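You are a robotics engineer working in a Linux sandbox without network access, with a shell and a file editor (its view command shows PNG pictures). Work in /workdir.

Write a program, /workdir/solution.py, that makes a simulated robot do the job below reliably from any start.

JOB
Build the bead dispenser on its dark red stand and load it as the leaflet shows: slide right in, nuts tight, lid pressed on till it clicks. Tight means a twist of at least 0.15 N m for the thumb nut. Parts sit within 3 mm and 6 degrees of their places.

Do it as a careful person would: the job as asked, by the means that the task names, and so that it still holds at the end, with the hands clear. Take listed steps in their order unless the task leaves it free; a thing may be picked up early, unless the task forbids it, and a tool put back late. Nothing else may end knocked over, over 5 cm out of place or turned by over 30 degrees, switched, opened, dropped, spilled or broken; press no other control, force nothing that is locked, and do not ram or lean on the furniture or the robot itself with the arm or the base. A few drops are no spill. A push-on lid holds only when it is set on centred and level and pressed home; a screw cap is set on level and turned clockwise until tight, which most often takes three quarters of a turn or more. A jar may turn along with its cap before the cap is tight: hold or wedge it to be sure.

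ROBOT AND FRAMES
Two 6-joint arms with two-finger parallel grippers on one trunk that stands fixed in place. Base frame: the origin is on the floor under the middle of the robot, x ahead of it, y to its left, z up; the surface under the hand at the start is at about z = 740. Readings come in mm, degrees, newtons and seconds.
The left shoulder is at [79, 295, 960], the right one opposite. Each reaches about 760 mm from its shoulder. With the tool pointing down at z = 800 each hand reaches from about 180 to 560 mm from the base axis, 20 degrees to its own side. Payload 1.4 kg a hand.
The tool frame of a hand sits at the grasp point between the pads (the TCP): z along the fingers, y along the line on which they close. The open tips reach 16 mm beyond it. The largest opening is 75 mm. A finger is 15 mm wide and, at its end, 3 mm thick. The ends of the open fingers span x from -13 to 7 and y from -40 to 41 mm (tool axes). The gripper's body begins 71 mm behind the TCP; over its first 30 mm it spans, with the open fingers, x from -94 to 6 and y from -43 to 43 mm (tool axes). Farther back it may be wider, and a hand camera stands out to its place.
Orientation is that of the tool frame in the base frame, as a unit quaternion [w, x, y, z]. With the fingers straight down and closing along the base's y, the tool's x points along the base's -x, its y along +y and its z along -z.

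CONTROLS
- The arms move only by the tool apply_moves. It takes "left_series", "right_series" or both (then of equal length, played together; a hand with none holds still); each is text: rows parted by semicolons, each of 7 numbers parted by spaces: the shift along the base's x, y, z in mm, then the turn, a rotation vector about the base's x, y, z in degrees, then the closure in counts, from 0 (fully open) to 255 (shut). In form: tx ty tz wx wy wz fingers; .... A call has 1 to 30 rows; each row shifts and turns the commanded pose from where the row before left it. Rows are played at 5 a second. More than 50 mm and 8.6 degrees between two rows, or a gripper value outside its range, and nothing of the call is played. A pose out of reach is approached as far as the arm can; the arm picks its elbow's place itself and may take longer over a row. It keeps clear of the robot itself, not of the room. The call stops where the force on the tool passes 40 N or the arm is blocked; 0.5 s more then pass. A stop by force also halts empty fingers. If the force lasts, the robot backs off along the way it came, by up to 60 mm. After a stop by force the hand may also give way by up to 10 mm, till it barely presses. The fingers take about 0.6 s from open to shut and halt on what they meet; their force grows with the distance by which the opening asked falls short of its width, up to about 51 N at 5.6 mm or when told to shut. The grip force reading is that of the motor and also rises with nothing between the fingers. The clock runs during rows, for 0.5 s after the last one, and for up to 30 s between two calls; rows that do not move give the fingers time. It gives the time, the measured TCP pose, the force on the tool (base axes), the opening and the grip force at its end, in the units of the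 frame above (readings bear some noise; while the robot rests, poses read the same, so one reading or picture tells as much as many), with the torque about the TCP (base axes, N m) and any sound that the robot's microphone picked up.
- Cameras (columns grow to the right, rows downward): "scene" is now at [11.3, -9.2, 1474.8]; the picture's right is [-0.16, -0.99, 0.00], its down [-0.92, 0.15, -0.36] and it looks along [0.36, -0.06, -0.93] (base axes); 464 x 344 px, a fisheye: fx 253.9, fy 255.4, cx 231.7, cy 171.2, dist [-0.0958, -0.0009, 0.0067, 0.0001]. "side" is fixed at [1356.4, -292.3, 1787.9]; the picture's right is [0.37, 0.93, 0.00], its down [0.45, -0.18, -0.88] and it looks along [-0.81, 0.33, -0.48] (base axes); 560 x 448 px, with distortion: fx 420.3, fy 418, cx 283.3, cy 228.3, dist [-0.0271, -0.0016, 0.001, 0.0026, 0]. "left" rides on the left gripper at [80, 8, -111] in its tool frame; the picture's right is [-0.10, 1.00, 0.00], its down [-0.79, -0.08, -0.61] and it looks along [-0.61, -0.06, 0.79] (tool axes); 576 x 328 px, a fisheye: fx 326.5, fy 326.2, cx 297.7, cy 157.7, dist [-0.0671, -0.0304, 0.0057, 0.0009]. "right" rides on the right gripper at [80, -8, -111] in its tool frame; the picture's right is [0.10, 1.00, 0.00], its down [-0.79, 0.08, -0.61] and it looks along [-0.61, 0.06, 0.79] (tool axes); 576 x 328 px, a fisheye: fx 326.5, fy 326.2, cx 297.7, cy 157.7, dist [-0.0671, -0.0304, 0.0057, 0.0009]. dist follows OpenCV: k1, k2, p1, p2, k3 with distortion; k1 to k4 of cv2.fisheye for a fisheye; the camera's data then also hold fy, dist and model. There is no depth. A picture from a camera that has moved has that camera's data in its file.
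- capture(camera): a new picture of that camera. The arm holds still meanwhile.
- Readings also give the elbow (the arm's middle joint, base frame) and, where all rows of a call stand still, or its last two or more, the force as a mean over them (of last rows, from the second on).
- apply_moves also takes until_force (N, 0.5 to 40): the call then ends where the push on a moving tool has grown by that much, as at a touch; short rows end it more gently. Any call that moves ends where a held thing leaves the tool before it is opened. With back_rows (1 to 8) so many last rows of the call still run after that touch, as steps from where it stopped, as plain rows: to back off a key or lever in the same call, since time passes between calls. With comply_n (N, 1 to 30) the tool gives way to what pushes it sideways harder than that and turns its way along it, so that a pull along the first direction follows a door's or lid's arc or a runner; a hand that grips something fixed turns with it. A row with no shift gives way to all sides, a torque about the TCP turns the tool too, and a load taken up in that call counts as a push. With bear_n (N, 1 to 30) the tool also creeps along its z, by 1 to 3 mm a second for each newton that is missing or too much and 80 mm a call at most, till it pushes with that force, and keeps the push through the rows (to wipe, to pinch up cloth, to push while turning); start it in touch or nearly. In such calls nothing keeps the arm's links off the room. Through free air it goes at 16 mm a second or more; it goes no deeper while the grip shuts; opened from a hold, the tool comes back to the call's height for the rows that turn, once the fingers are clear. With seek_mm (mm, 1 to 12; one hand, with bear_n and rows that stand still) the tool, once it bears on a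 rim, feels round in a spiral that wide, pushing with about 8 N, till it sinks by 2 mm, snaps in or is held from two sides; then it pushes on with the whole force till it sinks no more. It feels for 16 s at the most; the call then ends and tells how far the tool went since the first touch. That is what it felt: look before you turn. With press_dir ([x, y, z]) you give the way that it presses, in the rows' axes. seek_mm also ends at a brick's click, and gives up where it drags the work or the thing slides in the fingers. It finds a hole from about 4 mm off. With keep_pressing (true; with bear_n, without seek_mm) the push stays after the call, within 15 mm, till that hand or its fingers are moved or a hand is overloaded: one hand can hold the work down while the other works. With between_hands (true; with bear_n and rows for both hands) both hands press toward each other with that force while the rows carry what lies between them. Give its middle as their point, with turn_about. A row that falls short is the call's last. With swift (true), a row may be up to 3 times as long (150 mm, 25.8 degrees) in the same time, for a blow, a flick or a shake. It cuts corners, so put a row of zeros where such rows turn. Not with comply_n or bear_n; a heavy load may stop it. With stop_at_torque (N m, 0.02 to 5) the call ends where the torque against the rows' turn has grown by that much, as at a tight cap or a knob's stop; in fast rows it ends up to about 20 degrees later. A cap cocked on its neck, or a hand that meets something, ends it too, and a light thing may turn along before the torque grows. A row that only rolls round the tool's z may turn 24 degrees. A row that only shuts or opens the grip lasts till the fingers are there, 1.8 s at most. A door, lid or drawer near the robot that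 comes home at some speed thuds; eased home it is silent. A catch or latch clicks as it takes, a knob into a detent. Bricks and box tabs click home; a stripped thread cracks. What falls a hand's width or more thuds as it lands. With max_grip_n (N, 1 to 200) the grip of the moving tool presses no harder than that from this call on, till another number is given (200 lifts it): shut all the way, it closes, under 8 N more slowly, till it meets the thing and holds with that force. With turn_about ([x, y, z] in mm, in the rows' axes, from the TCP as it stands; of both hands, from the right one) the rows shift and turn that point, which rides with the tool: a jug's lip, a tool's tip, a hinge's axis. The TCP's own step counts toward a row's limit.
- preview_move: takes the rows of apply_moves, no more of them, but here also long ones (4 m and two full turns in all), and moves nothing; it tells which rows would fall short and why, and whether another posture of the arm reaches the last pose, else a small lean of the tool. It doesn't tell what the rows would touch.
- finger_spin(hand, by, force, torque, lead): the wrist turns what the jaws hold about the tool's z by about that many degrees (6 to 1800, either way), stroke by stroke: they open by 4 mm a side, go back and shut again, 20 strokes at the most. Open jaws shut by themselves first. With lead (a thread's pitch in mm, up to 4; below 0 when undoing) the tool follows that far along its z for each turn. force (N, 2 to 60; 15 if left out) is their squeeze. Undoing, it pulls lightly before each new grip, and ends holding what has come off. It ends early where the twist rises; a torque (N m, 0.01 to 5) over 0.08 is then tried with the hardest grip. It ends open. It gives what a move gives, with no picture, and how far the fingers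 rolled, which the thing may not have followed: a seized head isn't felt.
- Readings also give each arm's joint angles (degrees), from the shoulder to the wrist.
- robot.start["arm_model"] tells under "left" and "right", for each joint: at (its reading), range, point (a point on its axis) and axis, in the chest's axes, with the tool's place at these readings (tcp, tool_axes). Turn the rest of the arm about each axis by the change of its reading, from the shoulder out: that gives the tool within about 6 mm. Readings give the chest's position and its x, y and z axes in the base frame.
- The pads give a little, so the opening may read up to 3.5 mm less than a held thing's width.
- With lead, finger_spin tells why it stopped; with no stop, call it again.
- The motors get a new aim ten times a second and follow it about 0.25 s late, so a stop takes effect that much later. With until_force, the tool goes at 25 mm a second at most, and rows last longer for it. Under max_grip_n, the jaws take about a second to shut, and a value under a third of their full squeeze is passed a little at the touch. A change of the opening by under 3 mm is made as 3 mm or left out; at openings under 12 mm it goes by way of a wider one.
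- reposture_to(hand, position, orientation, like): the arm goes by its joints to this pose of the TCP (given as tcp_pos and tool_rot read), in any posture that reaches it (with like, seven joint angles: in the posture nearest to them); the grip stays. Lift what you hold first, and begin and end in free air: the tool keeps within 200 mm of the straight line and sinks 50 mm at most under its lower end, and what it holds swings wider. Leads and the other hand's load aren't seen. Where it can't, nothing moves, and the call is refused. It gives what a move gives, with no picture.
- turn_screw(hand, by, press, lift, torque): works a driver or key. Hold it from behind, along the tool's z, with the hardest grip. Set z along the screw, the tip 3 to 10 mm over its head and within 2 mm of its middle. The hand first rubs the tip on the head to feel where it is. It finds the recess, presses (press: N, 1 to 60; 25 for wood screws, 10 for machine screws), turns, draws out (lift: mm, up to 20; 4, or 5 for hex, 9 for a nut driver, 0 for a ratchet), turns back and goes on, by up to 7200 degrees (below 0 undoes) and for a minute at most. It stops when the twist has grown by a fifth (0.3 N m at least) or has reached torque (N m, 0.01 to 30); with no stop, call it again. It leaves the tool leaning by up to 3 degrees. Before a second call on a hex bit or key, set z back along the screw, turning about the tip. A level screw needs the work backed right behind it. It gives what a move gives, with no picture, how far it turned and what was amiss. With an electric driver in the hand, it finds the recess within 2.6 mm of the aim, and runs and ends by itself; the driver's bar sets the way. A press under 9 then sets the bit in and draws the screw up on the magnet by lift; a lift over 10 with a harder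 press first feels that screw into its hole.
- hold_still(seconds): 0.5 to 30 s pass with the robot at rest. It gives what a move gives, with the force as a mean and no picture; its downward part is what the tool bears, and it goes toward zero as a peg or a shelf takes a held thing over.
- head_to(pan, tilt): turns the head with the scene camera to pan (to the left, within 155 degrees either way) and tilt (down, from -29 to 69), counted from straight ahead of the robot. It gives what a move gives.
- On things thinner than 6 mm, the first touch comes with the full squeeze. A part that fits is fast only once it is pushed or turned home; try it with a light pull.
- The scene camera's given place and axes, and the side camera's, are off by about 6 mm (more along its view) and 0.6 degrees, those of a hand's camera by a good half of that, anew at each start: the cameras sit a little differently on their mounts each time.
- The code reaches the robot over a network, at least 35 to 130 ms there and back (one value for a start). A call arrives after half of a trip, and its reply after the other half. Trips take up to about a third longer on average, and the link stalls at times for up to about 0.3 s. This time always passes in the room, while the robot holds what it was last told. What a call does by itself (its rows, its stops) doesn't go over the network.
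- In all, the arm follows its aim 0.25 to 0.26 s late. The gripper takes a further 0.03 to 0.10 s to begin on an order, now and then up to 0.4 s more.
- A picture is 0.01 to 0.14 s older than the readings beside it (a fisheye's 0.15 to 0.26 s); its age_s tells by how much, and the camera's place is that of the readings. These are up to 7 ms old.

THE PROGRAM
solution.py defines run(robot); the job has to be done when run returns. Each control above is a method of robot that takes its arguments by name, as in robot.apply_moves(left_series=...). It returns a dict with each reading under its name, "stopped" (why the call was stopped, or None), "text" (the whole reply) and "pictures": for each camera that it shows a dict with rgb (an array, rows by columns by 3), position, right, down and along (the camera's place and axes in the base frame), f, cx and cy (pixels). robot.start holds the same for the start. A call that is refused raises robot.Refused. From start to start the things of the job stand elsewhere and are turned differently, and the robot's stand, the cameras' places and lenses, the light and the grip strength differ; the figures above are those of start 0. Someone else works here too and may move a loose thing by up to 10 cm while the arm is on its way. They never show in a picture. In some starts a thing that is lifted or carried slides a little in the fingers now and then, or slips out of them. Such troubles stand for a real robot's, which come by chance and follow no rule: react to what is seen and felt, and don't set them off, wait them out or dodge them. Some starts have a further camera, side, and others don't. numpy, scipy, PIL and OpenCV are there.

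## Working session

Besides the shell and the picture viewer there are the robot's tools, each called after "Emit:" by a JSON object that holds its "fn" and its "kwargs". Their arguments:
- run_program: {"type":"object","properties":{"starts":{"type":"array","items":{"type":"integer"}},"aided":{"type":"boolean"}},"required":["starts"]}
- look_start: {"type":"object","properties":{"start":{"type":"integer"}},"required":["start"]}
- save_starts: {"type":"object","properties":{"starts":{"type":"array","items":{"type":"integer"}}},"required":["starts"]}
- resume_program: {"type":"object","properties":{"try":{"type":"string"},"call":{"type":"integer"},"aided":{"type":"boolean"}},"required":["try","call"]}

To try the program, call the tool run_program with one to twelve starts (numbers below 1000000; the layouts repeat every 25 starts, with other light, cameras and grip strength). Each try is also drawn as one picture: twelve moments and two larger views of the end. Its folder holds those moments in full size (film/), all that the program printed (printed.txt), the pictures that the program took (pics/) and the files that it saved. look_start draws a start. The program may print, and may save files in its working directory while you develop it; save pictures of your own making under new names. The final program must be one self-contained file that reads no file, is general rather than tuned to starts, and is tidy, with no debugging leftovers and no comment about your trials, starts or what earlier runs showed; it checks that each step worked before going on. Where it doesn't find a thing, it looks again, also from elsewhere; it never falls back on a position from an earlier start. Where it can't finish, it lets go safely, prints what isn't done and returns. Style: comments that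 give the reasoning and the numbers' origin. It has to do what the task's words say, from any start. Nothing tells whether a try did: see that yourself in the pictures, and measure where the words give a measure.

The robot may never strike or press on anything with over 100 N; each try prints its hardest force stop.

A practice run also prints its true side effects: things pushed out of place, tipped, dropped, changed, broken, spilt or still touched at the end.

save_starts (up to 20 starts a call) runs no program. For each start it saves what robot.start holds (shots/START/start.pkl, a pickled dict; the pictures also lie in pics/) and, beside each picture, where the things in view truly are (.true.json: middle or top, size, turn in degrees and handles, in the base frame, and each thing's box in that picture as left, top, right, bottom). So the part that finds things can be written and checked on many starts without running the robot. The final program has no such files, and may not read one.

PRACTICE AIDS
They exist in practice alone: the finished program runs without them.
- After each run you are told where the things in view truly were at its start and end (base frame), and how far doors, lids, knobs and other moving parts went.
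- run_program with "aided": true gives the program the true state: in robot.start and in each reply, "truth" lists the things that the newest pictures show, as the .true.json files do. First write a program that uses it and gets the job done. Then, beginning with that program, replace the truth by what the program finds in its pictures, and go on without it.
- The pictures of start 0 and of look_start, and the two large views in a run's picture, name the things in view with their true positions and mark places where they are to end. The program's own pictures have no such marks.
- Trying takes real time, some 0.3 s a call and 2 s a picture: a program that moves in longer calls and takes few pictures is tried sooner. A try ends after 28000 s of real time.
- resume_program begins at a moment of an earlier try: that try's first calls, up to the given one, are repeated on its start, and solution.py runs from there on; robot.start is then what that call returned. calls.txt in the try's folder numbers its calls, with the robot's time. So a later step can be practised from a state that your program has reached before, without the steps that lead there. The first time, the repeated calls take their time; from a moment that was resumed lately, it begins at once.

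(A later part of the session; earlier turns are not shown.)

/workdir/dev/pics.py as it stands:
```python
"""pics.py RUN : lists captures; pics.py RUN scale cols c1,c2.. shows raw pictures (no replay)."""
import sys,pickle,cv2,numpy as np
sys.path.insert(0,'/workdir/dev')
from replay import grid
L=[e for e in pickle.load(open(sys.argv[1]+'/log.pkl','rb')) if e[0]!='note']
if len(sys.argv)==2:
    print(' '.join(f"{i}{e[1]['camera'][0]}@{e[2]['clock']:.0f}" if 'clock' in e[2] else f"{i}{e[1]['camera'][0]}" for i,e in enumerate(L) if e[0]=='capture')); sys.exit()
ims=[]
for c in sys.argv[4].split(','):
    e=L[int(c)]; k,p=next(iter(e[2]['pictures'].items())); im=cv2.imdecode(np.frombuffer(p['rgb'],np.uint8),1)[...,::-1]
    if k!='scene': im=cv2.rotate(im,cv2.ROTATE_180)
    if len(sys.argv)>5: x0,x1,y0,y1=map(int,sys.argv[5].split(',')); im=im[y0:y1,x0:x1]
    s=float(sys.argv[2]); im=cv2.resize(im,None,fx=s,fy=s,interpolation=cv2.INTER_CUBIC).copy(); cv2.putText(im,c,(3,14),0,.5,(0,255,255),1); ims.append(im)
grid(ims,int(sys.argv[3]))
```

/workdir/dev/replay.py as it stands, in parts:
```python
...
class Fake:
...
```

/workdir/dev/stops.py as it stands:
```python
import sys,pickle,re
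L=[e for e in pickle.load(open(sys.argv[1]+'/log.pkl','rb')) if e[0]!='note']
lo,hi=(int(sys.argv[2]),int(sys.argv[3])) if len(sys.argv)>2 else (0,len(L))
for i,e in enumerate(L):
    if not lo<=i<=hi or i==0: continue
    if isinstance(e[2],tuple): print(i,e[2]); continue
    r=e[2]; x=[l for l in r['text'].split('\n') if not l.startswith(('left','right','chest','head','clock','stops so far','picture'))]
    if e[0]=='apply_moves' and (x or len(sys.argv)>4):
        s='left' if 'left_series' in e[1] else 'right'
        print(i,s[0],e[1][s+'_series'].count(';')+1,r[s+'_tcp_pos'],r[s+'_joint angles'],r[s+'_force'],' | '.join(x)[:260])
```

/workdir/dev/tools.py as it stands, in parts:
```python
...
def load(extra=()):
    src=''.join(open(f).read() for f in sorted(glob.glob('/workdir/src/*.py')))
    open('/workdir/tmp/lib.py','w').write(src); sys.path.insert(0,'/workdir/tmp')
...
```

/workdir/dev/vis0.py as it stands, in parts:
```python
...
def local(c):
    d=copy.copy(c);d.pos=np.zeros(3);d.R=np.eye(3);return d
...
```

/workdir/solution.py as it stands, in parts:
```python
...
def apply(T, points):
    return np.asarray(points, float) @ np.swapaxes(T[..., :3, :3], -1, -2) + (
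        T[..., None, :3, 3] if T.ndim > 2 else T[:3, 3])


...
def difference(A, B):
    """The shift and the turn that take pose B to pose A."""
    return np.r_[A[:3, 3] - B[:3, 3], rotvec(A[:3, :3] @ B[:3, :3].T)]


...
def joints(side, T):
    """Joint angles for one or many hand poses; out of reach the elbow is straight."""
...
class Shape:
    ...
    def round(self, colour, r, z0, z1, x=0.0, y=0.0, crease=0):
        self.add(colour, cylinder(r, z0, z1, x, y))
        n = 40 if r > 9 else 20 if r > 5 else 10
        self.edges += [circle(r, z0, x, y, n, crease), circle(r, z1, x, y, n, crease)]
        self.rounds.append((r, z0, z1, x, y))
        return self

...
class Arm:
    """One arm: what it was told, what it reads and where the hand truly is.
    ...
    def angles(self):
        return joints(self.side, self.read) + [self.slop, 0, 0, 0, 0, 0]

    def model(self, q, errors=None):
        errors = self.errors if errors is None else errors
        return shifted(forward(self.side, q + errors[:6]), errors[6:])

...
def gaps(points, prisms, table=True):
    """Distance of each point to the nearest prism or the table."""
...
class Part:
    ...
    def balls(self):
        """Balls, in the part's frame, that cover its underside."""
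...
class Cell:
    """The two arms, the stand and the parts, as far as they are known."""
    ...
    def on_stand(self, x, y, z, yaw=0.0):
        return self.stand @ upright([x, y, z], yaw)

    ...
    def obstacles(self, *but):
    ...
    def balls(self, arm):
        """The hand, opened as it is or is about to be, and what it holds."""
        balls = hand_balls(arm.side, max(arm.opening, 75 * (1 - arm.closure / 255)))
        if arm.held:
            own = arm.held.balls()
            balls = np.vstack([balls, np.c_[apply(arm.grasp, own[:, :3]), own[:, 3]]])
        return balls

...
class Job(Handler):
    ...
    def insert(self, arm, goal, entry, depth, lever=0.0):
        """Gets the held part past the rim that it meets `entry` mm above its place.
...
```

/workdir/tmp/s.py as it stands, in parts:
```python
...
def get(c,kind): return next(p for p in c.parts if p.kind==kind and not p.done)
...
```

View /workdir/tmp/m.png

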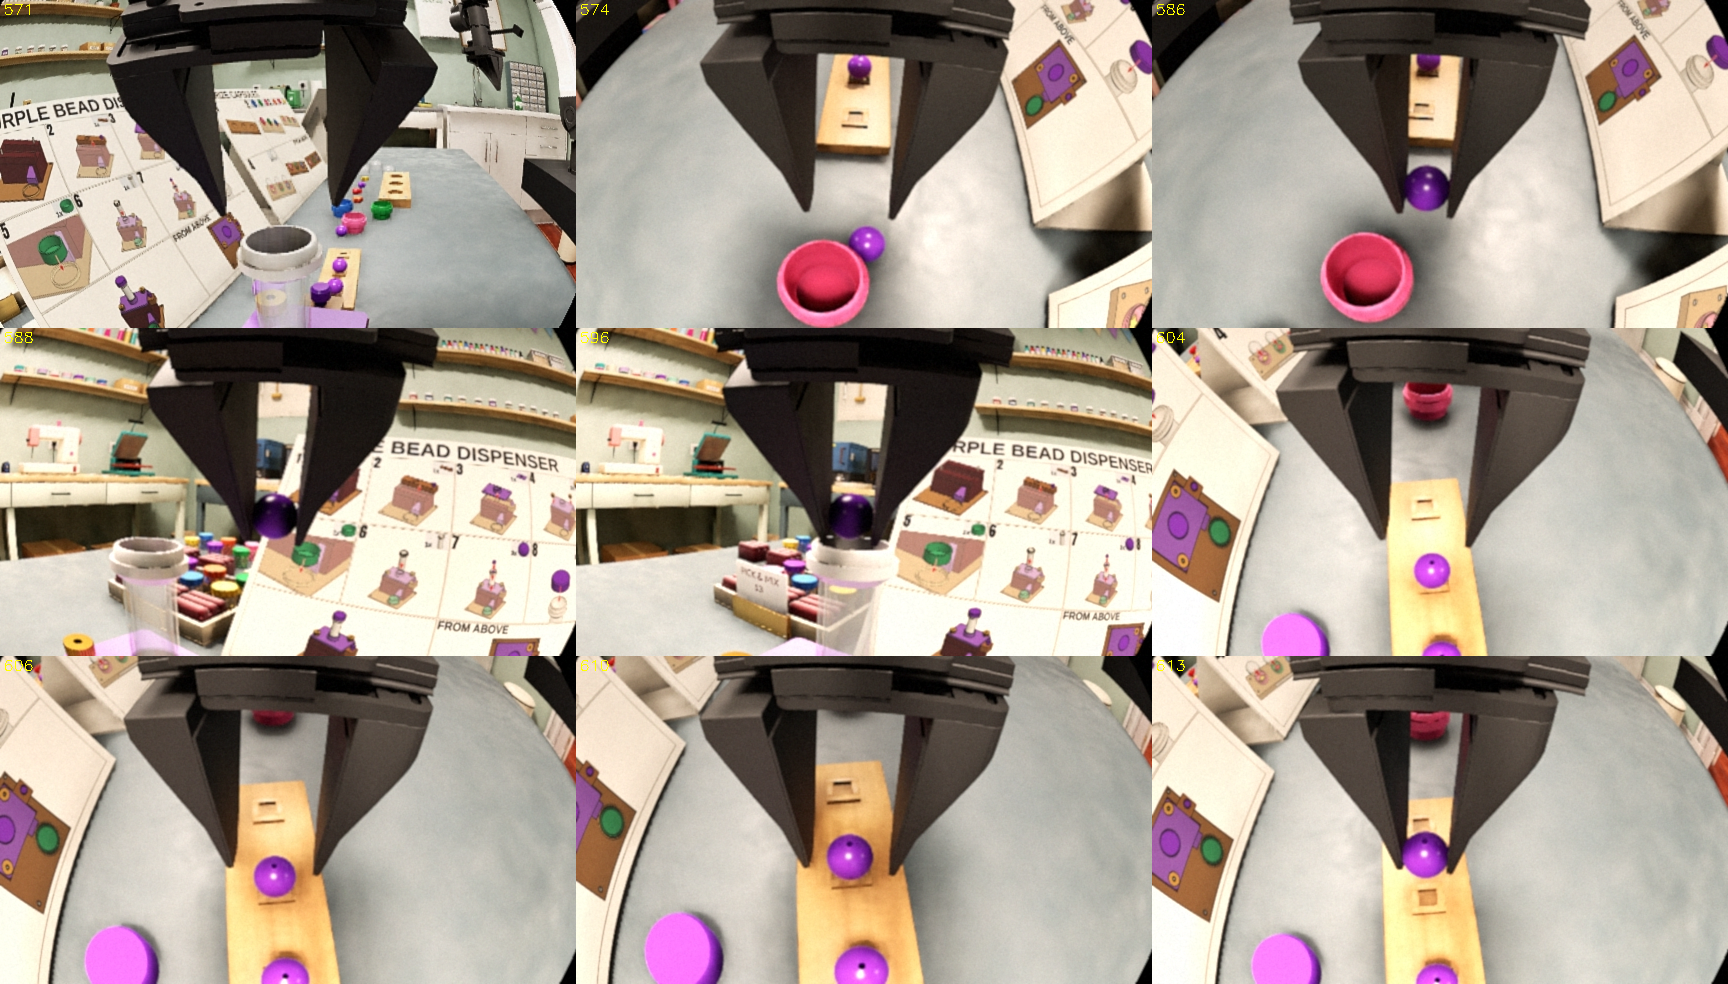

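```bash
cd /workdir; cat > dev/paths.py <<'EOF'
"""paths.py RUN calls : clearance along the commanded rows of those calls, by ball."""
import sys; sys.path.insert(0,'/workdir/dev')
from replay import *
run=sys.argv[1]; calls=[int(c) for c in sys.argv[2].split(',')]
src=open(run+'/solution.py').read()
m=types.ModuleType('sol'); exec(compile(src,'sol','exec'),m.__dict__)
fake=Fake(pickle.load(open(run+'/log.pkl','rb'))); fake.L=fake.L[:max(calls)+2]
m.time=types.SimpleNamespace(sleep=lambda t:0,process_time=lambda:0)
J=[None]; init=m.Cell.__init__
def i2(s,r): J[0]=s; init(s,r)
m.Cell.__init__=i2
play=m.Arm.play
def p2(s,aims,**k):
    if fake.i+1 in calls:
        j=J[0]; balls=j.balls(s); P=j.obstacles(); print('CALL',fake.i+1,file=sys.stderr)
        for A in aims:
            H=s.local@s.model(m.joints(s.side,A)); pts=m.apply(H,balls[:,:3]); g=m.gaps(pts,P)-balls[:,3]; k_=g.argmin()
            print(' ',H[:3,3].round(),m.joints(s.side,A).round(),'gap',round(g.min()),'ball',balls[k_],pts[k_].round(),file=sys.stderr)
    return play(s,aims,**k)
m.Arm.play=p2; os.chdir('/tmp')
try:
    with contextlib.redirect_stdout(io.StringIO()): m.run(fake)
except End as e: print(e)
EOF
time python3 dev/paths.py /workdir/runs/013_start14 602,603,614
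```

```text
log endsCALL 602
  [497.  76. 928.] [ 43.  41.  71.  24. 103.  10.] gap 4 ball [ 5.   15.97  4.5   2.  ] [491.  90. 921.]
  [498.  76. 938.] [ 42.  41.  69.  26. 103.  10.] gap 5 ball [ 5.   15.97  4.5   2.  ] [491.  90. 931.]
  [498.  76. 949.] [ 42.  41.  66.  29. 103.  10.] gap 13 ball [ 5.   15.97  4.5   2.  ] [491.  90. 942.]
  [498.  76. 959.] [ 42.  41.  64.  31. 103.  11.] gap 23 ball [ 5.   15.97  4.5   2.  ] [492.  90. 952.]
CALL 603
  [499.  71. 953.] [ 42.  41.  64.  32. 102.  13.] gap 34 ball [  5.   -19.06   4.5    2.  ] [507.  54. 946.]
  [500.  66. 951.] [ 41.  41.  64.  33. 102.  15.] gap 33 ball [  5.   -19.06   4.5    2.  ] [507.  48. 944.]
  [501.  55. 948.] [ 40.  41.  64.  35. 102.  18.] gap 31 ball [ 5.   19.06  4.5   2.  ] [494.  74. 943.]
  [501.  40. 943.] [ 38.  41.  63.  38. 101.  24.] gap 27 ball [ 5.   19.06  4.5   2.  ] [496.  59. 939.]
  [502.  25. 939.] [ 36.  41.  63.  41. 100.  29.] gap 27 ball [ 5.   19.06  4.5   2.  ] [498.  44. 936.]
  [501.   9. 935.] [34. 41. 63. 45. 99. 35.] gap 34 ball [ 5.   19.06  4.5   2.  ] [500.  29. 933.]
  [501.  -6. 932.] [33. 41. 62. 48. 99. 41.] gap 46 ball [ 5.   19.06  4.5   2.  ] [501.  15. 931.]
  [500. -20. 930.] [31. 41. 62. 51. 98. 46.] gap 59 ball [ 5.   19.06  4.5   2.  ] [502.  -0. 929.]
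  [498. -35. 928.] [29. 41. 62. 54. 97. 52.] gap 73 ball [ 5.   19.06  4.5   2.  ] [503. -15. 928.]
  [497. -50. 927.] [27. 41. 61. 57. 96. 57.] gap 88 ball [ 5.   19.06  4.5   2.  ] [503. -31. 927.]
  [495. -64. 927.] [25. 41. 61. 61. 96. 63.] gap 97 ball [ 5.   19.06  4.5   2.  ] [504. -46. 927.]
  [492. -78. 926.] [24. 41. 61. 64. 95. 68.] gap 104 ball [ 5.   19.06  4.5   2.  ] [504. -61. 926.]
  [490. -93. 926.] [22. 41. 60. 67. 94. 74.] gap 113 ball [ 5.   19.06  4.5   2.  ] [503. -77. 926.]
  [ 487. -107.  927.] [20. 41. 60. 70. 93. 80.] gap 124 ball [ 5.   19.06  4.5   2.  ] [502. -93. 926.]
  [ 484. -121.  928.] [18. 40. 60. 73. 93. 85.] gap 136 ball [ 5.   19.06  4.5   2.  ] [ 501. -109.  926.]
  [ 481. -135.  929.] [16. 40. 60. 77. 92. 91.] gap 146 ball [-84.  36. -88.  10.] [ 525. -207. 1023.]
  [ 477. -149.  930.] [15. 40. 60. 80. 91. 97.] gap 154 ball [ 0.   19.06  6.    2.  ] [ 497. -147.  926.]
  [ 473. -163.  931.] [ 13.  40.  59.  83.  90. 102.] gap 154 ball [ 0.   19.06  6.    2.  ] [ 493. -163.  926.]
  [ 480. -170.  922.] [ 12.  43.  57.  85.  90. 106.] gap 144 ball [ 0.   19.06  6.    2.  ] [ 499. -171.  916.]
  [ 493. -165.  907.] [ 12.  47.  53.  84.  90. 106.] gap 129 ball [ 0.   19.06  6.    2.  ] [ 512. -167.  901.]
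  [ 507. -161.  892.] [ 12.  52.  48.  85.  90. 106.] gap 114 ball [ 0.   19.06  6.    2.  ] [ 526. -163.  886.]
  [ 516. -158.  862.] [ 12.  55.  48.  81.  90. 106.] gap 84 ball [  0.   -19.06   6.     2.  ] [ 497. -157.  856.]
  [ 516. -158.  832.] [ 12.  56.  54.  74.  90. 106.] gap 55 ball [ 0.   19.06  6.    2.  ] [ 535. -160.  826.]
  [ 516. -158.  822.] [ 12.  56.  56.  72.  90. 106.] gap 45 ball [ 0.   19.06  6.    2.  ] [ 535. -160.  816.]
  [ 516. -158.  812.] [ 12.  57.  57.  70.  90. 106.] gap 35 ball [ 0.   19.06  6.    2.  ] [ 535. -160.  806.]
  [ 516. -158.  802.] [ 12.  57.  58.  69.  90. 106.] gap 26 ball [  0.   -19.06   6.     2.  ] [ 497. -157.  796.]
CALL 614
  [ 515. -159.  808.] [ 12.  56.  59.  69.  90. 107.] gap 41 ball [ 6.34 -0.41  7.29  4.  ] [ 515. -153.  800.]
  [ 515. -159.  818.] [ 12.  56.  57.  71.  90. 107.] gap 48 ball [ 6.34 -0.41  7.29  4.  ] [ 515. -153.  810.]
  [ 515. -159.  838.] [ 12.  55.  54.  75.  90. 107.] gap 65 ball [ 6.34 -0.41  7.29  4.  ] [ 515. -153.  830.]
  [ 515. -159.  868.] [ 12.  55.  48.  81.  90. 107.] gap 92 ball [ 6.34 -0.41  7.29  4.  ] [ 515. -153.  860.]
  [ 503. -163.  898.] [ 12.  51.  49.  85.  90. 107.] gap 122 ball [ 6.34 -0.41  7.29  4.  ] [ 504. -156.  890.]
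  [ 490. -167.  913.] [ 12.  46.  54.  85.  90. 106.] gap 138 ball [ 6.34 -0.41  7.29  4.  ] [ 490. -160.  905.]
  [ 477. -171.  928.] [ 12.  42.  57.  85.  90. 106.] gap 156 ball [ 6.34 -0.41  7.29  4.  ] [ 477. -164.  920.]
  [ 462. -175.  943.] [ 11.  38.  61.  86.  90. 106.] gap 174 ball [ -4.  36. -88.  10.] [ 498. -183. 1031.]
  [ 448. -180.  958.] [ 11.  34.  64.  87.  90. 106.] gap 190 ball [ -4.  36. -88.  10.] [ 483. -187. 1046.]
  [ 432. -181.  977.] [ 12.  29.  66.  87.  90. 104.] gap 211 ball [ -4.  36. -88.  10.] [ 466. -187. 1065.]
  [ 439. -168.  974.] [13. 30. 66. 84. 91. 98.] gap 201 ball [-84.  36. -88.  10.] [ 475. -248. 1065.]
  [ 446. -154.  971.] [15. 31. 65. 81. 92. 92.] gap 190 ball [-84.  36. -88.  10.] [ 487. -228. 1065.]
  [ 452. -140.  968.] [17. 32. 65. 78. 92. 87.] gap 180 ball [-84.  36. -88.  10.] [ 498. -208. 1065.]
  [ 458. -126.  966.] [19. 32. 65. 75. 93. 81.] gap 168 ball [3.83 5.04 7.28 4.  ] [ 463. -120.  959.]
  [ 464. -111.  964.] [21. 33. 64. 72. 94. 76.] gap 156 ball [3.83 5.04 7.28 4.  ] [ 468. -105.  958.]
  [469. -97. 962.] [22. 34. 64. 68. 95. 70.] gap 145 ball [3.83 5.04 7.28 4.  ] [473. -90. 956.]
  [474. -82. 961.] [24. 35. 63. 65. 95. 64.] gap 135 ball [3.83 5.04 7.28 4.  ] [478. -75. 954.]
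  [479. -67. 960.] [26. 35. 63. 62. 96. 59.] gap 120 ball [ 5.  11.3  4.5  2. ] [483. -54. 957.]
  [484. -51. 959.] [28. 36. 63. 59. 97. 53.] gap 105 ball [ 5.  11.3  4.5  2. ] [486. -39. 957.]
  [487. -36. 959.] [30. 37. 62. 56. 98. 48.] gap 91 ball [ 5.  11.3  4.5  2. ] [489. -23. 956.]
  [491. -20. 959.] [32. 37. 62. 52. 99. 42.] gap 77 ball [ 5.  11.3  4.5  2. ] [491.  -7. 956.]
  [494.  -3. 960.] [34. 38. 62. 49. 99. 37.] gap 65 ball [ 5.  11.3  4.5  2. ] [493.   9. 956.]
  [496.  13. 962.] [ 35.  39.  61.  46. 100.  31.] gap 54 ball [3.83 5.04 7.28 4.  ] [497.  20. 955.]
  [498.  30. 964.] [ 37.  39.  61.  43. 101.  26.] gap 47 ball [3.83 5.04 7.28 4.  ] [499.  37. 957.]
  [499.  48. 967.] [ 39.  40.  61.  39. 102.  20.] gap 44 ball [ 6.34 -0.41  7.29  4.  ] [500.  48. 957.]
  [500.  65. 970.] [ 41.  41.  61.  36. 102.  15.] gap 47 ball [ 6.34 -0.41  7.29  4.  ] [501.  65. 960.]
  [500.  77. 963.] [ 42.  41.  63.  32. 103.  11.] gap 39 ball [ 6.34 -0.41  7.29  4.  ] [501.  77. 953.]
  [500.  77. 953.] [ 42.  41.  65.  29. 103.  11.] gap 29 ball [ 6.34 -0.41  7.29  4.  ] [501.  77. 943.]
  [500.  77. 943.] [ 42.  41.  67.  27. 103.  11.] gap 19 ball [ 6.34 -0.41  7.29  4.  ] [501.  77. 933.]
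  [500.  77. 933.] [ 42.  41.  69.  25. 103.  11.] gap 9 ball [ 6.34 -0.41  7.29  4.  ] [501.  77. 923.]

real	0m29.299s
user	0m28.974s
sys	0m0.276s
```

```bash
cd /workdir; cat > dev/truth.py <<'EOF'
"""truth.py RUN name lo hi : true places of a thing in the logged replies, with openings."""
import sys,pickle
L=[e for e in pickle.load(open(sys.argv[1]+'/log.pkl','rb')) if e[0]!='note']
for i in range(int(sys.argv[3]),min(int(sys.argv[4])+1,len(L))):
    r=L[i][2]
    if isinstance(r,tuple): continue
    t=[(t['centre'],t['tilt']) for t in r.get('truth',[]) if sys.argv[2] in t['name']]
    print(i,L[i][0][:5],r.get('left_opening'),r.get('right_opening'),r.get('left_grip_force'),r.get('right_grip_force'),t)
EOF
python3 dev/truth.py runs/013_start14 "dispenser tube" 586 622; python3 dev/truth.py runs/013_start14 "dispenser tube" 543 556
```

```text
586 captu None None None None [([506.0, 79.0, 868.0], 0)]
587 apply 48.0 18.9 0.0 22.5 [([506.0, 79.0, 868.0], 0)]
588 captu None None None None [([506.0, 79.0, 868.0], 0)]
589 apply 48.0 18.9 0.0 22.0 [([506.0, 79.0, 868.0], 0)]
590 captu None None None None [([506.0, 79.0, 868.0], 0)]
591 apply 48.0 18.9 0.0 22.1 [([506.0, 79.0, 868.0], 0)]
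592 apply 48.0 18.9 0.0 22.2 [([506.0, 79.0, 868.0], 0)]
593 apply 48.0 18.9 0.0 22.0 [([506.0, 79.0, 868.0], 0)]
594 apply 48.0 18.9 0.1 22.5 [([506.0, 79.0, 868.0], 0)]
595 apply 48.0 18.9 0.1 22.1 [([506.0, 79.0, 868.0], 0)]
596 captu None None None None [([506.0, 79.0, 868.0], 0)]
597 apply 48.0 18.9 0.0 22.8 [([506.0, 79.0, 868.0], 0)]
598 apply 48.0 18.9 0.0 22.4 [([506.0, 79.0, 868.0], 0)]
599 apply 48.0 18.9 0.0 22.3 [([506.0, 79.0, 868.0], 0)]
600 captu None None None None [([506.0, 79.0, 868.0], 0)]
601 apply 48.0 24.3 0.0 0.0 [([505.0, 79.0, 869.0], 1)]
602 apply 48.0 24.3 0.0 0.1 [([505.0, 81.0, 905.0], 1)]
603 apply 48.0 34.2 0.1 0.1 [([364.0, 530.0, 757.0], 85)]
604 captu None None None None [([364.0, 530.0, 757.0], 85)]
605 apply 48.0 34.2 0.2 0.1 [([364.0, 530.0, 757.0], 85)]
606 captu None None None None [([364.0, 530.0, 757.0], 85)]
607 apply 48.0 34.2 0.1 0.0 [([364.0, 530.0, 757.0], 85)]
608 apply 48.0 34.2 0.0 0.0 [([364.0, 530.0, 757.0], 85)]
609 apply 48.0 34.2 0.0 0.0 [([364.0, 530.0, 757.0], 85)]
610 captu None None None None [([364.0, 530.0, 757.0], 85)]
611 apply 48.0 18.6 0.1 22.5 [([364.0, 530.0, 757.0], 85)]
612 apply 48.0 18.6 0.1 22.2 [([364.0, 530.0, 757.0], 85)]
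613 captu None None None None [([364.0, 530.0, 757.0], 85)]
614 apply 48.0 18.6 0.1 22.4 [([364.0, 530.0, 757.0], 85)]
615 captu None None None None [([364.0, 530.0, 757.0], 85)]
616 apply 48.0 18.6 0.0 22.5 [([364.0, 530.0, 757.0], 85)]
617 captu None None None None [([364.0, 530.0, 757.0], 85)]
618 apply 48.0 18.6 0.1 22.2 [([364.0, 530.0, 757.0], 85)]
619 apply 48.0 18.6 0.0 22.2 [([364.0, 530.0, 757.0], 85)]
620 apply 48.0 18.6 0.1 22.4 [([364.0, 530.0, 757.0], 85)]
621 captu None None None None [([364.0, 530.0, 757.0], 85)]
622 apply 48.0 28.5 0.0 0.0 [([364.0, 530.0, 757.0], 85)]
543 apply 55.0 0.0 0.0 43.7 [([327.0, -252.0, 781.0], 0)]
544 captu None None None None [([327.0, -252.0, 781.0], 0)]
545 apply 55.0 0.0 0.1 43.6 [([327.0, -252.0, 781.0], 0)]
546 apply 55.0 0.0 0.1 44.3 [([327.0, -252.0, 781.0], 0)]
547 captu None None None None [([327.0, -252.0, 781.0], 0)]
548 apply 38.1 0.0 57.1 44.0 [([328.0, -254.0, 781.0], 0)]
549 apply 38.1 0.0 56.9 44.0 [([328.0, -253.0, 815.0], 0)]
550 captu None None None None [([328.0, -253.0, 815.0], 0)]
551 apply 37.8 0.0 55.7 43.6 [([557.0, 108.0, 894.0], 1)]
552 captu None None None None [([557.0, 108.0, 894.0], 1)]
553 apply 37.8 0.0 55.7 44.0 [([504.0, 79.0, 896.0], 1)]
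554 captu None None None None [([504.0, 79.0, 896.0], 1)]
555 apply 37.8 0.0 55.8 43.8 [([505.0, 78.0, 889.0], 0)]
556 apply 37.8 0.0 55.1 43.7 [([505.0, 80.0, 888.0], 0)]
```

```bash
cd /workdir; grep -n "STEP nut 1" -A45 runs/013_start3/out.txt | cut -c1-170; python3 dev/truth.py runs/013_start3 "nut" 205 320 | awk 'NR%4==0 || NR>96' | cut -c1-150
```

```text
54:STEP nut 1 242.5
55-TAKE nut left 10.6 40 60 [521.98 222.74 739.42]
56-  refit 0.72 0.72 96 [ 0.11  1.57  0.54  0.06  0.13 -0.  ]
57-  refit 0.69 0.69 99 [-0.06  0.55 -0.23  0.07  0.1   0.  ]
58-  refit 0.66 0.66 101 [-0.42  0.5   0.32  0.08  0.04 -0.  ]
59-  closed 20.9 [ 1.   -0.42 -0.21]
60-   held 0.75 62 [-0.05 -0.13  0.13  0.09 -0.02  0.  ] anchor 0.95 161
61-   held 0.74 60 [-0.13 -0.05 -0.06 -0.14  0.48  0.  ] anchor 0.62 150
62-   held 0.76 60 [-0.08 -0.02 -0.03 -0.09  0.36  0.  ] anchor 0.52 145
63-  line [-0.75  0.63  5.31  0.66  0.7  -0.3 ] 
64-   held 0.76 59 [ 0.07  0.04  0.02  0.02 -0.21 -0.  ] anchor 0.58 147
65-  line [ 0.28  0.4  -1.92  0.07 -0.24 -0.13] 
66-   held 0.75 59 [ 0.01 -0.    0.01 -0.01 -0.05 -0.  ] anchor 0.63 146
67-  peck 0 0 False in by 0.3 [ 0.48 -0.39  5.98 -0.37 -0.61 -0.11] [1.3, -0.4, 6.5] 
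68-   held 0.76 59 [-0.    0.01  0.02 -0.    0.07 -0.  ] anchor 0.61 148
69-  peck 0 0 True in by 0.9 [-0.36 -1.29  6.76 -0.36 -0.39 -0.31] [0.5, -1.8, 8.7] 
70-   held 0.75 59 [-0.03 -0.01 -0.01  0.03  0.12  0.  ] anchor 0.54 149
71-  line [ 2.54 -1.63  0.02 -0.5  -0.76 -0.4 ] 
72-   held 0.76 60 [-0.   -0.04  0.01 -0.06 -0.06  0.  ] anchor 0.58 150
73-  line [ 1.98  0.41  0.94  0.14 -0.21 -0.05] 
74-   held 0.75 59 [ 0.02  0.    0.   -0.06 -0.05 -0.  ] anchor 0.58 148
75-  line [ 1.38  0.39 -1.62  0.03 -0.16  0.01] 
76-   held 0.75 59 [ 0.    0.01  0.    0.03 -0.01  0.  ] anchor 0.58 149
77-  line [ 1.59  0.19 -0.75  0.   -0.22  0.04] 
78-   held 0.73 59 [ 0.02  0.03 -0.01  0.03 -0.03 -0.  ] anchor 0.64 148
79-  peck 0 0 False in by 0.7 [ 0.52 -0.43  5.13 -0.2  -0.32  0.05] [2.5, -1.7, 7.1] 
80-   held 0.72 57 [-0.2  -0.12 -0.2  -0.06  0.28  0.  ] anchor 0.61 148
81-  peck 0 0 True in by 5.0 [ 0.73 -0.5   4.41 -0.11 -0.23 -0.19] [3.3, -1.5, 4.7] 
82-  left 0.74 97 [-0.09  0.18  0.29  0.05  0.59  0.  ] 
83-TIGHTEN left 50 10 105
84-  turn 95 0.3 20.0 [-0.06, -0.06, 0.04] [-8.9, 1.5, -0.6] 
85-  turn 95 0.5 19.9 [-0.01, 0.08, 0.06] [-5.4, -0.2, 0.1] 
86-  turn 95 0.8 19.9 [-0.16, 0.19, 0.09] [-3.6, -1.2, 0.0] 
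87-  turn 95 1.1 19.9 [-0.15, 0.06, 0.07] [-8.6, 2.0, -0.5] 
88-  turn 95 1.3 19.9 [-0.15, -0.07, 0.1] [-10.2, 1.8, -0.1] 
89-  turn 95 1.6 19.9 [-0.16, 0.05, 0.05] [-7.8, 0.9, 0.3] 
90-  turn 95 1.8 19.9 [-0.16, -0.17, 0.09] [-9.8, 1.3, 0.1] 
91-  turn 95 2.1 19.7 [-0.17, 0.03, 0.09] [-7.9, 1.1, -1.0] 
92-  turn 94 2.4 19.7 [0.02, 0.19, 0.06] [-7.3, -0.3, 0.0] 
93-  turn 95 2.6 19.6 [-0.05, -0.09, 0.08] [-8.2, 0.7, 0.0] 
94-  turn 95 2.9 19.6 [-0.04, -0.1, 0.08] [-8.2, 0.7, 0.5] 
95-  turn 95 3.2 19.7 [-0.07, 0.16, 0.05] [2.1, -3.3, 0.5] 
96-  turn 94 3.4 19.7 [-0.07, 0.2, 0.07] [-5.4, -0.6, 0.4] 
97-  turn 94 3.7 19.7 [-0.15, 0.06, 0.01] [-7.5, 0.6, 0.0] 
98-  turn 95 3.9 19.6 [-0.17, -0.08, 0.09] [-10.0, 2.3, 2.1] 
99-  turn 95 4.2 19.7 [-0.21, -0.19, 0.05] [-8.8, 0.6, 0.1] 
208 apply 29.8 24.5 0.0 0.2 [([413.0, 54.0, 747.0], 0), ([583.0, -15.0, 840.0], 0)]
212 captu None None None None [([413.0, 54.0, 747.0], 0), ([583.0, -15.0, 840.0], 0)]
216 captu None None None None [([413.0, 54.0, 747.0], 0), ([583.0, -15.0, 840.0], 0)]
220 apply 32.1 24.5 0.2 0.0 [([413.0, 54.0, 747.0], 0), ([583.0, -15.0, 840.0], 0)]
224 apply 31.9 24.5 0.0 0.0 [([413.0, 54.0, 747.0], 0), ([583.0, -15.0, 840.0], 0)]
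228 apply 31.9 24.5 0.0 0.1 [([413.0, 54.0, 747.0], 0), ([583.0, -15.0, 840.0], 0)]
232 apply 31.9 24.5 0.0 0.1 [([413.0, 54.0, 747.0], 0), ([583.0, -15.0, 839.0], 0)]
236 apply 31.9 24.5 0.0 0.0 [([413.0, 54.0, 747.0], 0), ([583.0, -15.0, 839.0], 0)]
240 apply 31.9 24.5 0.0 0.0 [([413.0, 54.0, 747.0], 0), ([583.0, -15.0, 839.0], 0)]
244 apply 31.9 24.5 0.0 0.0 [([413.0, 54.0, 747.0], 0), ([583.0, -15.0, 839.0], 0)]
248 apply 31.8 24.5 0.1 0.0 [([413.0, 54.0, 747.0], 0), ([583.0, -15.0, 838.0], 0)]
252 apply 31.6 24.5 0.0 0.2 [([413.0, 54.0, 747.0], 0), ([583.0, -15.0, 838.0], 0)]
256 apply 31.6 24.5 0.1 0.0 [([413.0, 54.0, 747.0], 0), ([583.0, -15.0, 838.0], 0)]
260 apply 31.6 24.5 0.0 0.1 [([413.0, 54.0, 747.0], 0), ([583.0, -15.0, 838.0], 0)]
264 apply 31.6 24.5 0.1 0.0 [([413.0, 54.0, 747.0], 0), ([583.0, -15.0, 837.0], 0)]
268 apply 31.6 24.5 0.0 0.1 [([413.0, 54.0, 747.0], 0), ([583.0, -15.0, 837.0], 0)]
272 apply 31.6 24.5 0.0 0.0 [([413.0, 54.0, 747.0], 0), ([583.0, -15.0, 837.0], 0)]
276 apply 31.6 24.5 0.1 0.1 [([413.0, 54.0, 747.0], 0), ([583.0, -15.0, 837.0], 0)]
280 apply 31.6 24.5 0.0 0.1 [([413.0, 54.0, 747.0], 0), ([583.0, -15.0, 836.0], 0)]
284 apply 31.6 24.5 0.0 0.0 [([413.0, 54.0, 747.0], 0), ([583.0, -15.0, 836.0], 0)]
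288 apply 31.6 24.5 0.1 0.1 [([413.0, 54.0, 747.0], 0), ([583.0, -15.0, 836.0], 0)]
292 apply 31.5 24.5 0.0 0.0 [([413.0, 54.0, 747.0], 0), ([583.0, -15.0, 836.0], 0)]
296 apply 31.5 24.5 0.0 0.1 [([413.0, 54.0, 747.0], 0), ([583.0, -15.0, 835.0], 0)]
300 apply 31.6 24.5 0.1 0.2 [([413.0, 54.0, 747.0], 0), ([583.0, -15.0, 835.0], 0)]
301 apply 31.6 24.5 0.0 0.0 [([413.0, 54.0, 747.0], 0), ([583.0, -15.0, 835.0], 0)]
302 apply 19.6 24.5 54.1 0.1 [([413.0, 54.0, 747.0], 0), ([583.0, -15.0, 835.0], 0)]
303 apply 19.5 24.5 54.2 0.1 [([413.0, 54.0, 747.0], 0), ([583.0, -15.0, 835.0], 0)]
304 apply 32.5 24.5 0.0 0.1 [([413.0, 54.0, 747.0], 0), ([583.0, -15.0, 835.0], 0)]
305 apply 32.5 24.5 0.0 0.2 [([413.0, 54.0, 747.0], 0), ([583.0, -15.0, 835.0], 0)]
306 apply 19.7 24.5 54.2 0.1 [([413.0, 54.0, 747.0], 0), ([583.0, -15.0, 835.0], 0)]
307 apply 19.3 24.5 54.1 0.0 [([413.0, 54.0, 747.0], 0), ([583.0, -15.0, 835.0], 0)]
308 apply 32.3 24.5 0.0 0.0 [([413.0, 54.0, 747.0], 0), ([583.0, -15.0, 835.0], 0)]
309 apply 32.3 24.5 0.0 0.0 [([413.0, 54.0, 747.0], 0), ([583.0, -15.0, 835.0], 0)]
310 apply 0.0 24.5 37.7 0.1 [([413.0, 54.0, 747.0], 0), ([583.0, -15.0, 835.0], 0)]
311 apply 32.1 24.5 0.1 0.1 [([413.0, 54.0, 747.0], 0), ([583.0, -15.0, 835.0], 0)]
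312 apply 32.1 24.5 0.1 0.1 [([413.0, 54.0, 747.0], 0), ([583.0, -15.0, 835.0], 0)]
313 apply 32.1 24.5 0.1 0.0 [([413.0, 54.0, 747.0], 0), ([583.0, -15.0, 835.0], 0)]
314 apply 32.1 24.5 0.0 0.1 [([413.0, 54.0, 747.0], 0), ([583.0, -15.0, 835.0], 0)]
315 apply 32.1 0.0 0.1 41.6 [([413.0, 54.0, 747.0], 0), ([583.0, -15.0, 835.0], 0)]
316 captu None None None None [([583.0, -15.0, 835.0], 0)]
317 apply 32.1 0.0 0.2 41.4 [([583.0, -15.0, 835.0], 0)]
318 apply 0.0 0.0 41.7 41.8 [([583.0, -15.0, 835.0], 0)]
319 captu None None None None [([413.0, 54.0, 747.0], 0), ([583.0, -15.0, 835.0], 0)]
320 apply 0.0 0.0 41.4 41.2 [([413.0, 54.0, 747.0], 0), ([583.0, -15.0, 835.0], 0)]
```

```bash
cd /workdir; python3 dev/stops.py runs/013_start17 | grep -v "torque" | cut -c1-330
```

```text
501 r 18 [182.1, -441.0, 825.6] [-41.8, 4.7, 0.0, 138.3, 41.3, 88.5, -39.8] [-1.3, 0.5, 0.0] stopped in row 13 (right hand): the arm was blocked (arm near the robot's body); the commanded pose is now the measured one
557 r 2 [418.2, -375.6, 928.7] [-16.6, 18.6, 0.0, 93.9, 67.1, 94.4, 102.8] [-2.9, 0.8, -0.9] heard: thud
645 r 2 [288.8, -411.1, 771.7] [-20.5, 7.0, 0.0, 158.0, -13.5, 104.9, 25.8] [0.9, 0.6, 2.6] stopped in row 2 (right hand): the force on the tool passed its limit at 45 N (the readings are from after the stop); the commanded pose is now the measured one
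646 r 1 [288.3, -411.6, 771.7] [-20.7, 6.9, 0.0, 158.2, -13.8, 104.7, 25.5] [0.6, 2.8, 4.5] stopped in row 1 (right hand): the force on the tool passed its limit at 44 N (the readings are from after the stop); the commanded pose is now the measured one
647 r 2 [288.1, -412.3, 771.3] [-21.0, 6.8, 0.0, 158.5, -14.5, 104.4, 25.3] [-0.4, 1.7, 4.4] stopped in row 2 (right hand): the force on the tool passed its limit at 45 N (the readings are from after the stop); the commanded pose is now the measured one
648 r 2 [287.8, -412.7, 771.4] [-21.2, 6.7, 0.0, 158.7, -14.8, 104.2, 25.0] [-0.7, 1.5, 3.7] stopped in row 2 (right hand): the force on the tool passed its limit at 45 N (the readings are from after the stop); the commanded pose is now the measured one
707 r 1 [417.3, -374.4, 919.2] [-16.4, 18.1, 0.0, 96.7, 64.1, 94.6, 102.8] [1.3, -1.3, 14.3] heard: snap
```

```bash
cd /workdir; cat > dev/hook.py <<'EOF'
"""hooked(run, upto, after): replays and calls after(m, job, arm, call, aims, options) after each play."""
import sys; sys.path.insert(0,'/workdir/dev')
from replay import *
def hooked(run,upto,after):
    m=types.ModuleType('sol'); exec(compile(open(run+'/solution.py').read(),'sol','exec'),m.__dict__)
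    fake=Fake(pickle.load(open(run+'/log.pkl','rb'))); fake.L=fake.L[:upto+1]
    m.time=types.SimpleNamespace(sleep=lambda t:0,process_time=lambda:0)
    J=[None]; init=m.Cell.__init__
    def i2(s,r): J[0]=s; init(s,r)
    m.Cell.__init__=i2; play=m.Arm.play; out=sys.stdout
    def p2(s,aims,**k):
        r=play(s,aims,**k)
        with contextlib.redirect_stdout(out): after(m,J[0],s,fake.i,aims,k)
        return r
    m.Arm.play=p2; cwd=os.getcwd(); os.chdir('/tmp')
    try:
        with contextlib.redirect_stdout(io.StringIO()): m.run(fake)
    except End as e: print(e)
    os.chdir(cwd); return m,J[0]
EOF
cat > tmp/t1.py <<'EOF'
import sys; sys.path.insert(0,'/workdir/dev')
from hook import *
def after(m,j,a,i,aims,k):
    if 209<=i<=228 or i>=300:
        c=j.on_stand(45,28,m.COVER_TOP)[:3,3]; H=a.hand; ahead=np.cross(m.UP,H[:3,1]); d=H[:3,3]-c
        print(i,'rel ahead,across,up',np.array([d@ahead,d@H[:3,1],d[2]]).round(1),'lag',m.difference(a.read,a.aim).round(1),'q',a.angles().round(),a.opening,a.reply[a.side+'_force'],m.difference(a.local@H,H).round(1)[:3])
hooked('/workdir/runs/013_start3',312,after)
EOF
python3 tmp/t1.py; python3 dev/pics.py runs/013_start3 1 3 207,210,212,214,216 2>&1 | tail -1;  python3 dev/pics.py runs/013_start3 | tr ' ' '\n' | grep -E '^(19|20|21|31)[0-9]' | tr '\n' ' '
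```

```text
209 rel ahead,across,up [-3.  -0.2 55.1] lag [ 0.3 -0.8 -3.1 -0.1  0.  -0.2] q [32. 50. 61. 24. 92.  1.] 29.8 [-1.0, 0.8, -2.2] [-0.4 -0.7 -0.3]
211 rel ahead,across,up [ 2.1 -2.2 43.3] lag [-2.5 -0.4 -3.6  0.4  0.5  0.2] q [32. 43. 80.  4. 90. -0.] 32.8 [5.9, -4.7, -1.1] [-1.1  0.6 -1.5]
213 rel ahead,across,up [ 0.7 -2.7 41.9] lag [-1.3 -0.9  0.1  0.2  0.3  0. ] q [32. 43. 79.  4. 90. -0.] 32.8 [-5.4, 3.1, -0.1] [-1.1 -0.7 -1.5]
215 rel ahead,across,up [ 0.9 -1.1 14.7] lag [-1.1 -0.3 -0.1  0.4  0.4  0.1] q [32. 46. 82. -1. 90. -0.] 32.8 [-1.2, 1.4, 1.3] [-0.4 -0.5 -0.5]
217 rel ahead,across,up [ 0.2  0.4 13.5] lag [-1.  -0.8 -0.2  0.  -0.1 -0.2] q [ 40.  58.  56.  28. 129.  43.] 32.8 [-6.1, 6.7, -0.5] [-0.8 -0.7  0.1]
218 rel ahead,across,up [-0.5 -0.2 13.8] lag [ 0.  -0.8  0.2 -0.1 -0.3 -0.2] q [ 40.  58.  56.  28. 129.  43.] 20.0 [4.6, -2.6, 1.5] [-0.8 -0.7  0.1]
219 rel ahead,across,up [-2.7 -1.1 13.4] lag [-0.  -1.8  0.8  0.  -0.2  0.3] q [ 24.  59.  55.  28.  51. -44.] 20.0 [-8.9, 1.5, -0.6] [-0.8 -0.7  0.1]
220 rel ahead,across,up [-1.   0.5 13. ] lag [ 1.2  0.2  0.4 -0.1 -0.4  0.3] q [ 23.  59.  55.  28.  51. -44.] 32.1 [-6.9, 1.3, -0.3] [-0.8 -0.7  0.1]
221 rel ahead,across,up [-0.2 -0.8 13.9] lag [-0.3 -1.7  0.3 -0.4 -0.  -0.5] q [ 40.  58.  56.  28. 129.  43.] 32.1 [-6.0, 7.8, 0.1] [-0.8 -0.7  0.1]
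222 rel ahead,across,up [-0.6  0.  14.4] lag [-0.1 -0.8  0.7 -0.1 -0.  -0.2] q [ 40.  59.  55.  28. 129.  43.] 20.0 [-6.4, 6.2, -0.2] [-0.8 -0.7  0.1]
223 rel ahead,across,up [-2.8 -1.3 14.4] lag [-0.2 -1.9  1.9 -0.3 -0.2  0.4] q [ 24.  59.  55.  28.  51. -43.] 19.9 [-5.4, -0.2, 0.1] [-0.8 -0.7  0.1]
224 rel ahead,across,up [-1.9 -1.2 14.1] lag [-0.3 -1.   1.5 -0.1 -0.3  0.1] q [ 24.  59.  55.  28.  51. -44.] 31.9 [-5.3, 2.2, -0.4] [-0.8 -0.7  0.1]
225 rel ahead,across,up [-1.2  0.5 13.4] lag [ 0.4 -0.2 -0.2 -0.1 -0.  -0.3] q [ 40.  59.  56.  28. 129.  43.] 31.9 [5.7, -4.8, 0.4] [-0.8 -0.7  0.1]
226 rel ahead,across,up [-0.2  0.4 12.2] lag [-0.5 -0.7 -1.6 -0.2  0.4 -0.1] q [ 40.  59.  55.  29. 129.  43.] 20.4 [1.3, -1.3, -0.2] [-0.8 -0.7  0.1]
227 rel ahead,across,up [-2.8 -1.  12.3] lag [ 0.1 -2.  -0.2  0.  -0.3  0.5] q [ 24.  59.  55.  28.  51. -43.] 19.9 [-3.6, -1.2, 0.0] [-0.8 -0.7  0.1]
228 rel ahead,across,up [-1.3 -0.6 11.6] lag [ 0.2 -0.4 -0.9 -0.  -0.3  0.4] q [ 24.  59.  56.  28.  51. -44.] 31.9 [3.6, -2.1, 0.1] [-0.8 -0.7  0.1]
300 rel ahead,across,up [-0.2  0.2 17.6] lag [ 0.9  1.1  4.9 -0.4  0.2  0.4] q [ 23.  59.  54.  29.  50. -43.] 31.6 [2.7, -1.1, -0.1] [-0.8 -0.7  0.1]
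301 rel ahead,across,up [-2.8  3.2 19.3] lag [ 1.3  3.   5.6 -0.5  0.3 -0.1] q [ 39.  58.  55.  29. 128.  43.] 31.6 [-5.9, 5.5, -0.5] [-0.8 -0.8  0.1]
302 rel ahead,across,up [-3.8  0.3 19.5] lag [ 2.9  0.9  6.  -1.2 -0.1  0.3] q [ 39.  58.  55.  29. 128.  43.] 19.6 [-5.3, 5.0, -0.3] [-0.8 -0.8  0.1]
303 rel ahead,across,up [-4.4 -1.1 19.9] lag [ 0.2 -3.4  7.3 -0.7 -0.1  0.2] q [ 24.  59.  54.  29.  50. -43.] 19.5 [-10.5, 0.2, 0.1] [-0.8 -0.7  0.1]
304 rel ahead,across,up [-0.3  0.2 18.3] lag [ 0.9  0.9  5.6 -0.3  0.3  0.4] q [ 23.  59.  54.  30.  50. -43.] 32.5 [2.4, -1.7, 0.0] [-0.8 -0.7  0.1]
305 rel ahead,across,up [-2.3  2.1 19.3] lag [ 1.   1.8  5.5 -0.6  0.6  0.2] q [ 39.  58.  54.  30. 128.  43.] 32.5 [-6.5, 6.6, 0.4] [-0.8 -0.8  0.1]
306 rel ahead,across,up [-2.7 -0.4 19.9] lag [ 2.  -0.2  6.2 -1.2  0.1  0.3] q [ 39.  58.  54.  29. 128.  44.] 19.7 [0.8, -0.3, 0.8] [-0.8 -0.8  0.1]
307 rel ahead,across,up [-4.  -0.9 19.9] lag [ 0.3 -3.   7.4 -0.8 -0.2 -0.1] q [ 23.  59.  54.  29.  50. -44.] 19.3 [-9.7, 0.6, 0.6] [-0.8 -0.7  0.1]
308 rel ahead,across,up [ 0.6  0.4 17.3] lag [ 1.   1.9  4.6 -0.2  0.   0.4] q [ 23.  59.  54.  29.  50. -44.] 32.3 [0.9, -0.7, -0.1] [-0.8 -0.7  0.1]
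309 rel ahead,across,up [-2.4  3.2 19.6] lag [ 0.9  2.9  5.9 -0.5  0.3 -0.1] q [ 39.  58.  55.  29. 128.  43.] 32.3 [-5.5, 6.1, -0.6] [-0.8 -0.8  0.1]
310 rel ahead,across,up [-7.1  0.5 23.4] lag [ 5.9  2.5 10.  -1.2 -1.4  0.9] q [ 39.  58.  56.  27. 129.  43.] 0.0 [4.1, -2.0, 1.8] [-0.8 -0.8  0.1]
311 rel ahead,across,up [-7.8 -0.2 25.3] lag [ 6.9  2.5 11.9 -1.3 -1.4  1. ] q [ 39.  58.  55.  28. 129.  43.] 32.1 [-5.7, 4.1, 0.1] [-0.8 -0.8  0.1]
log ends
StopIteration
192l 194l 203l 206l 210l 212l 214l 216l 316r 319l 
```

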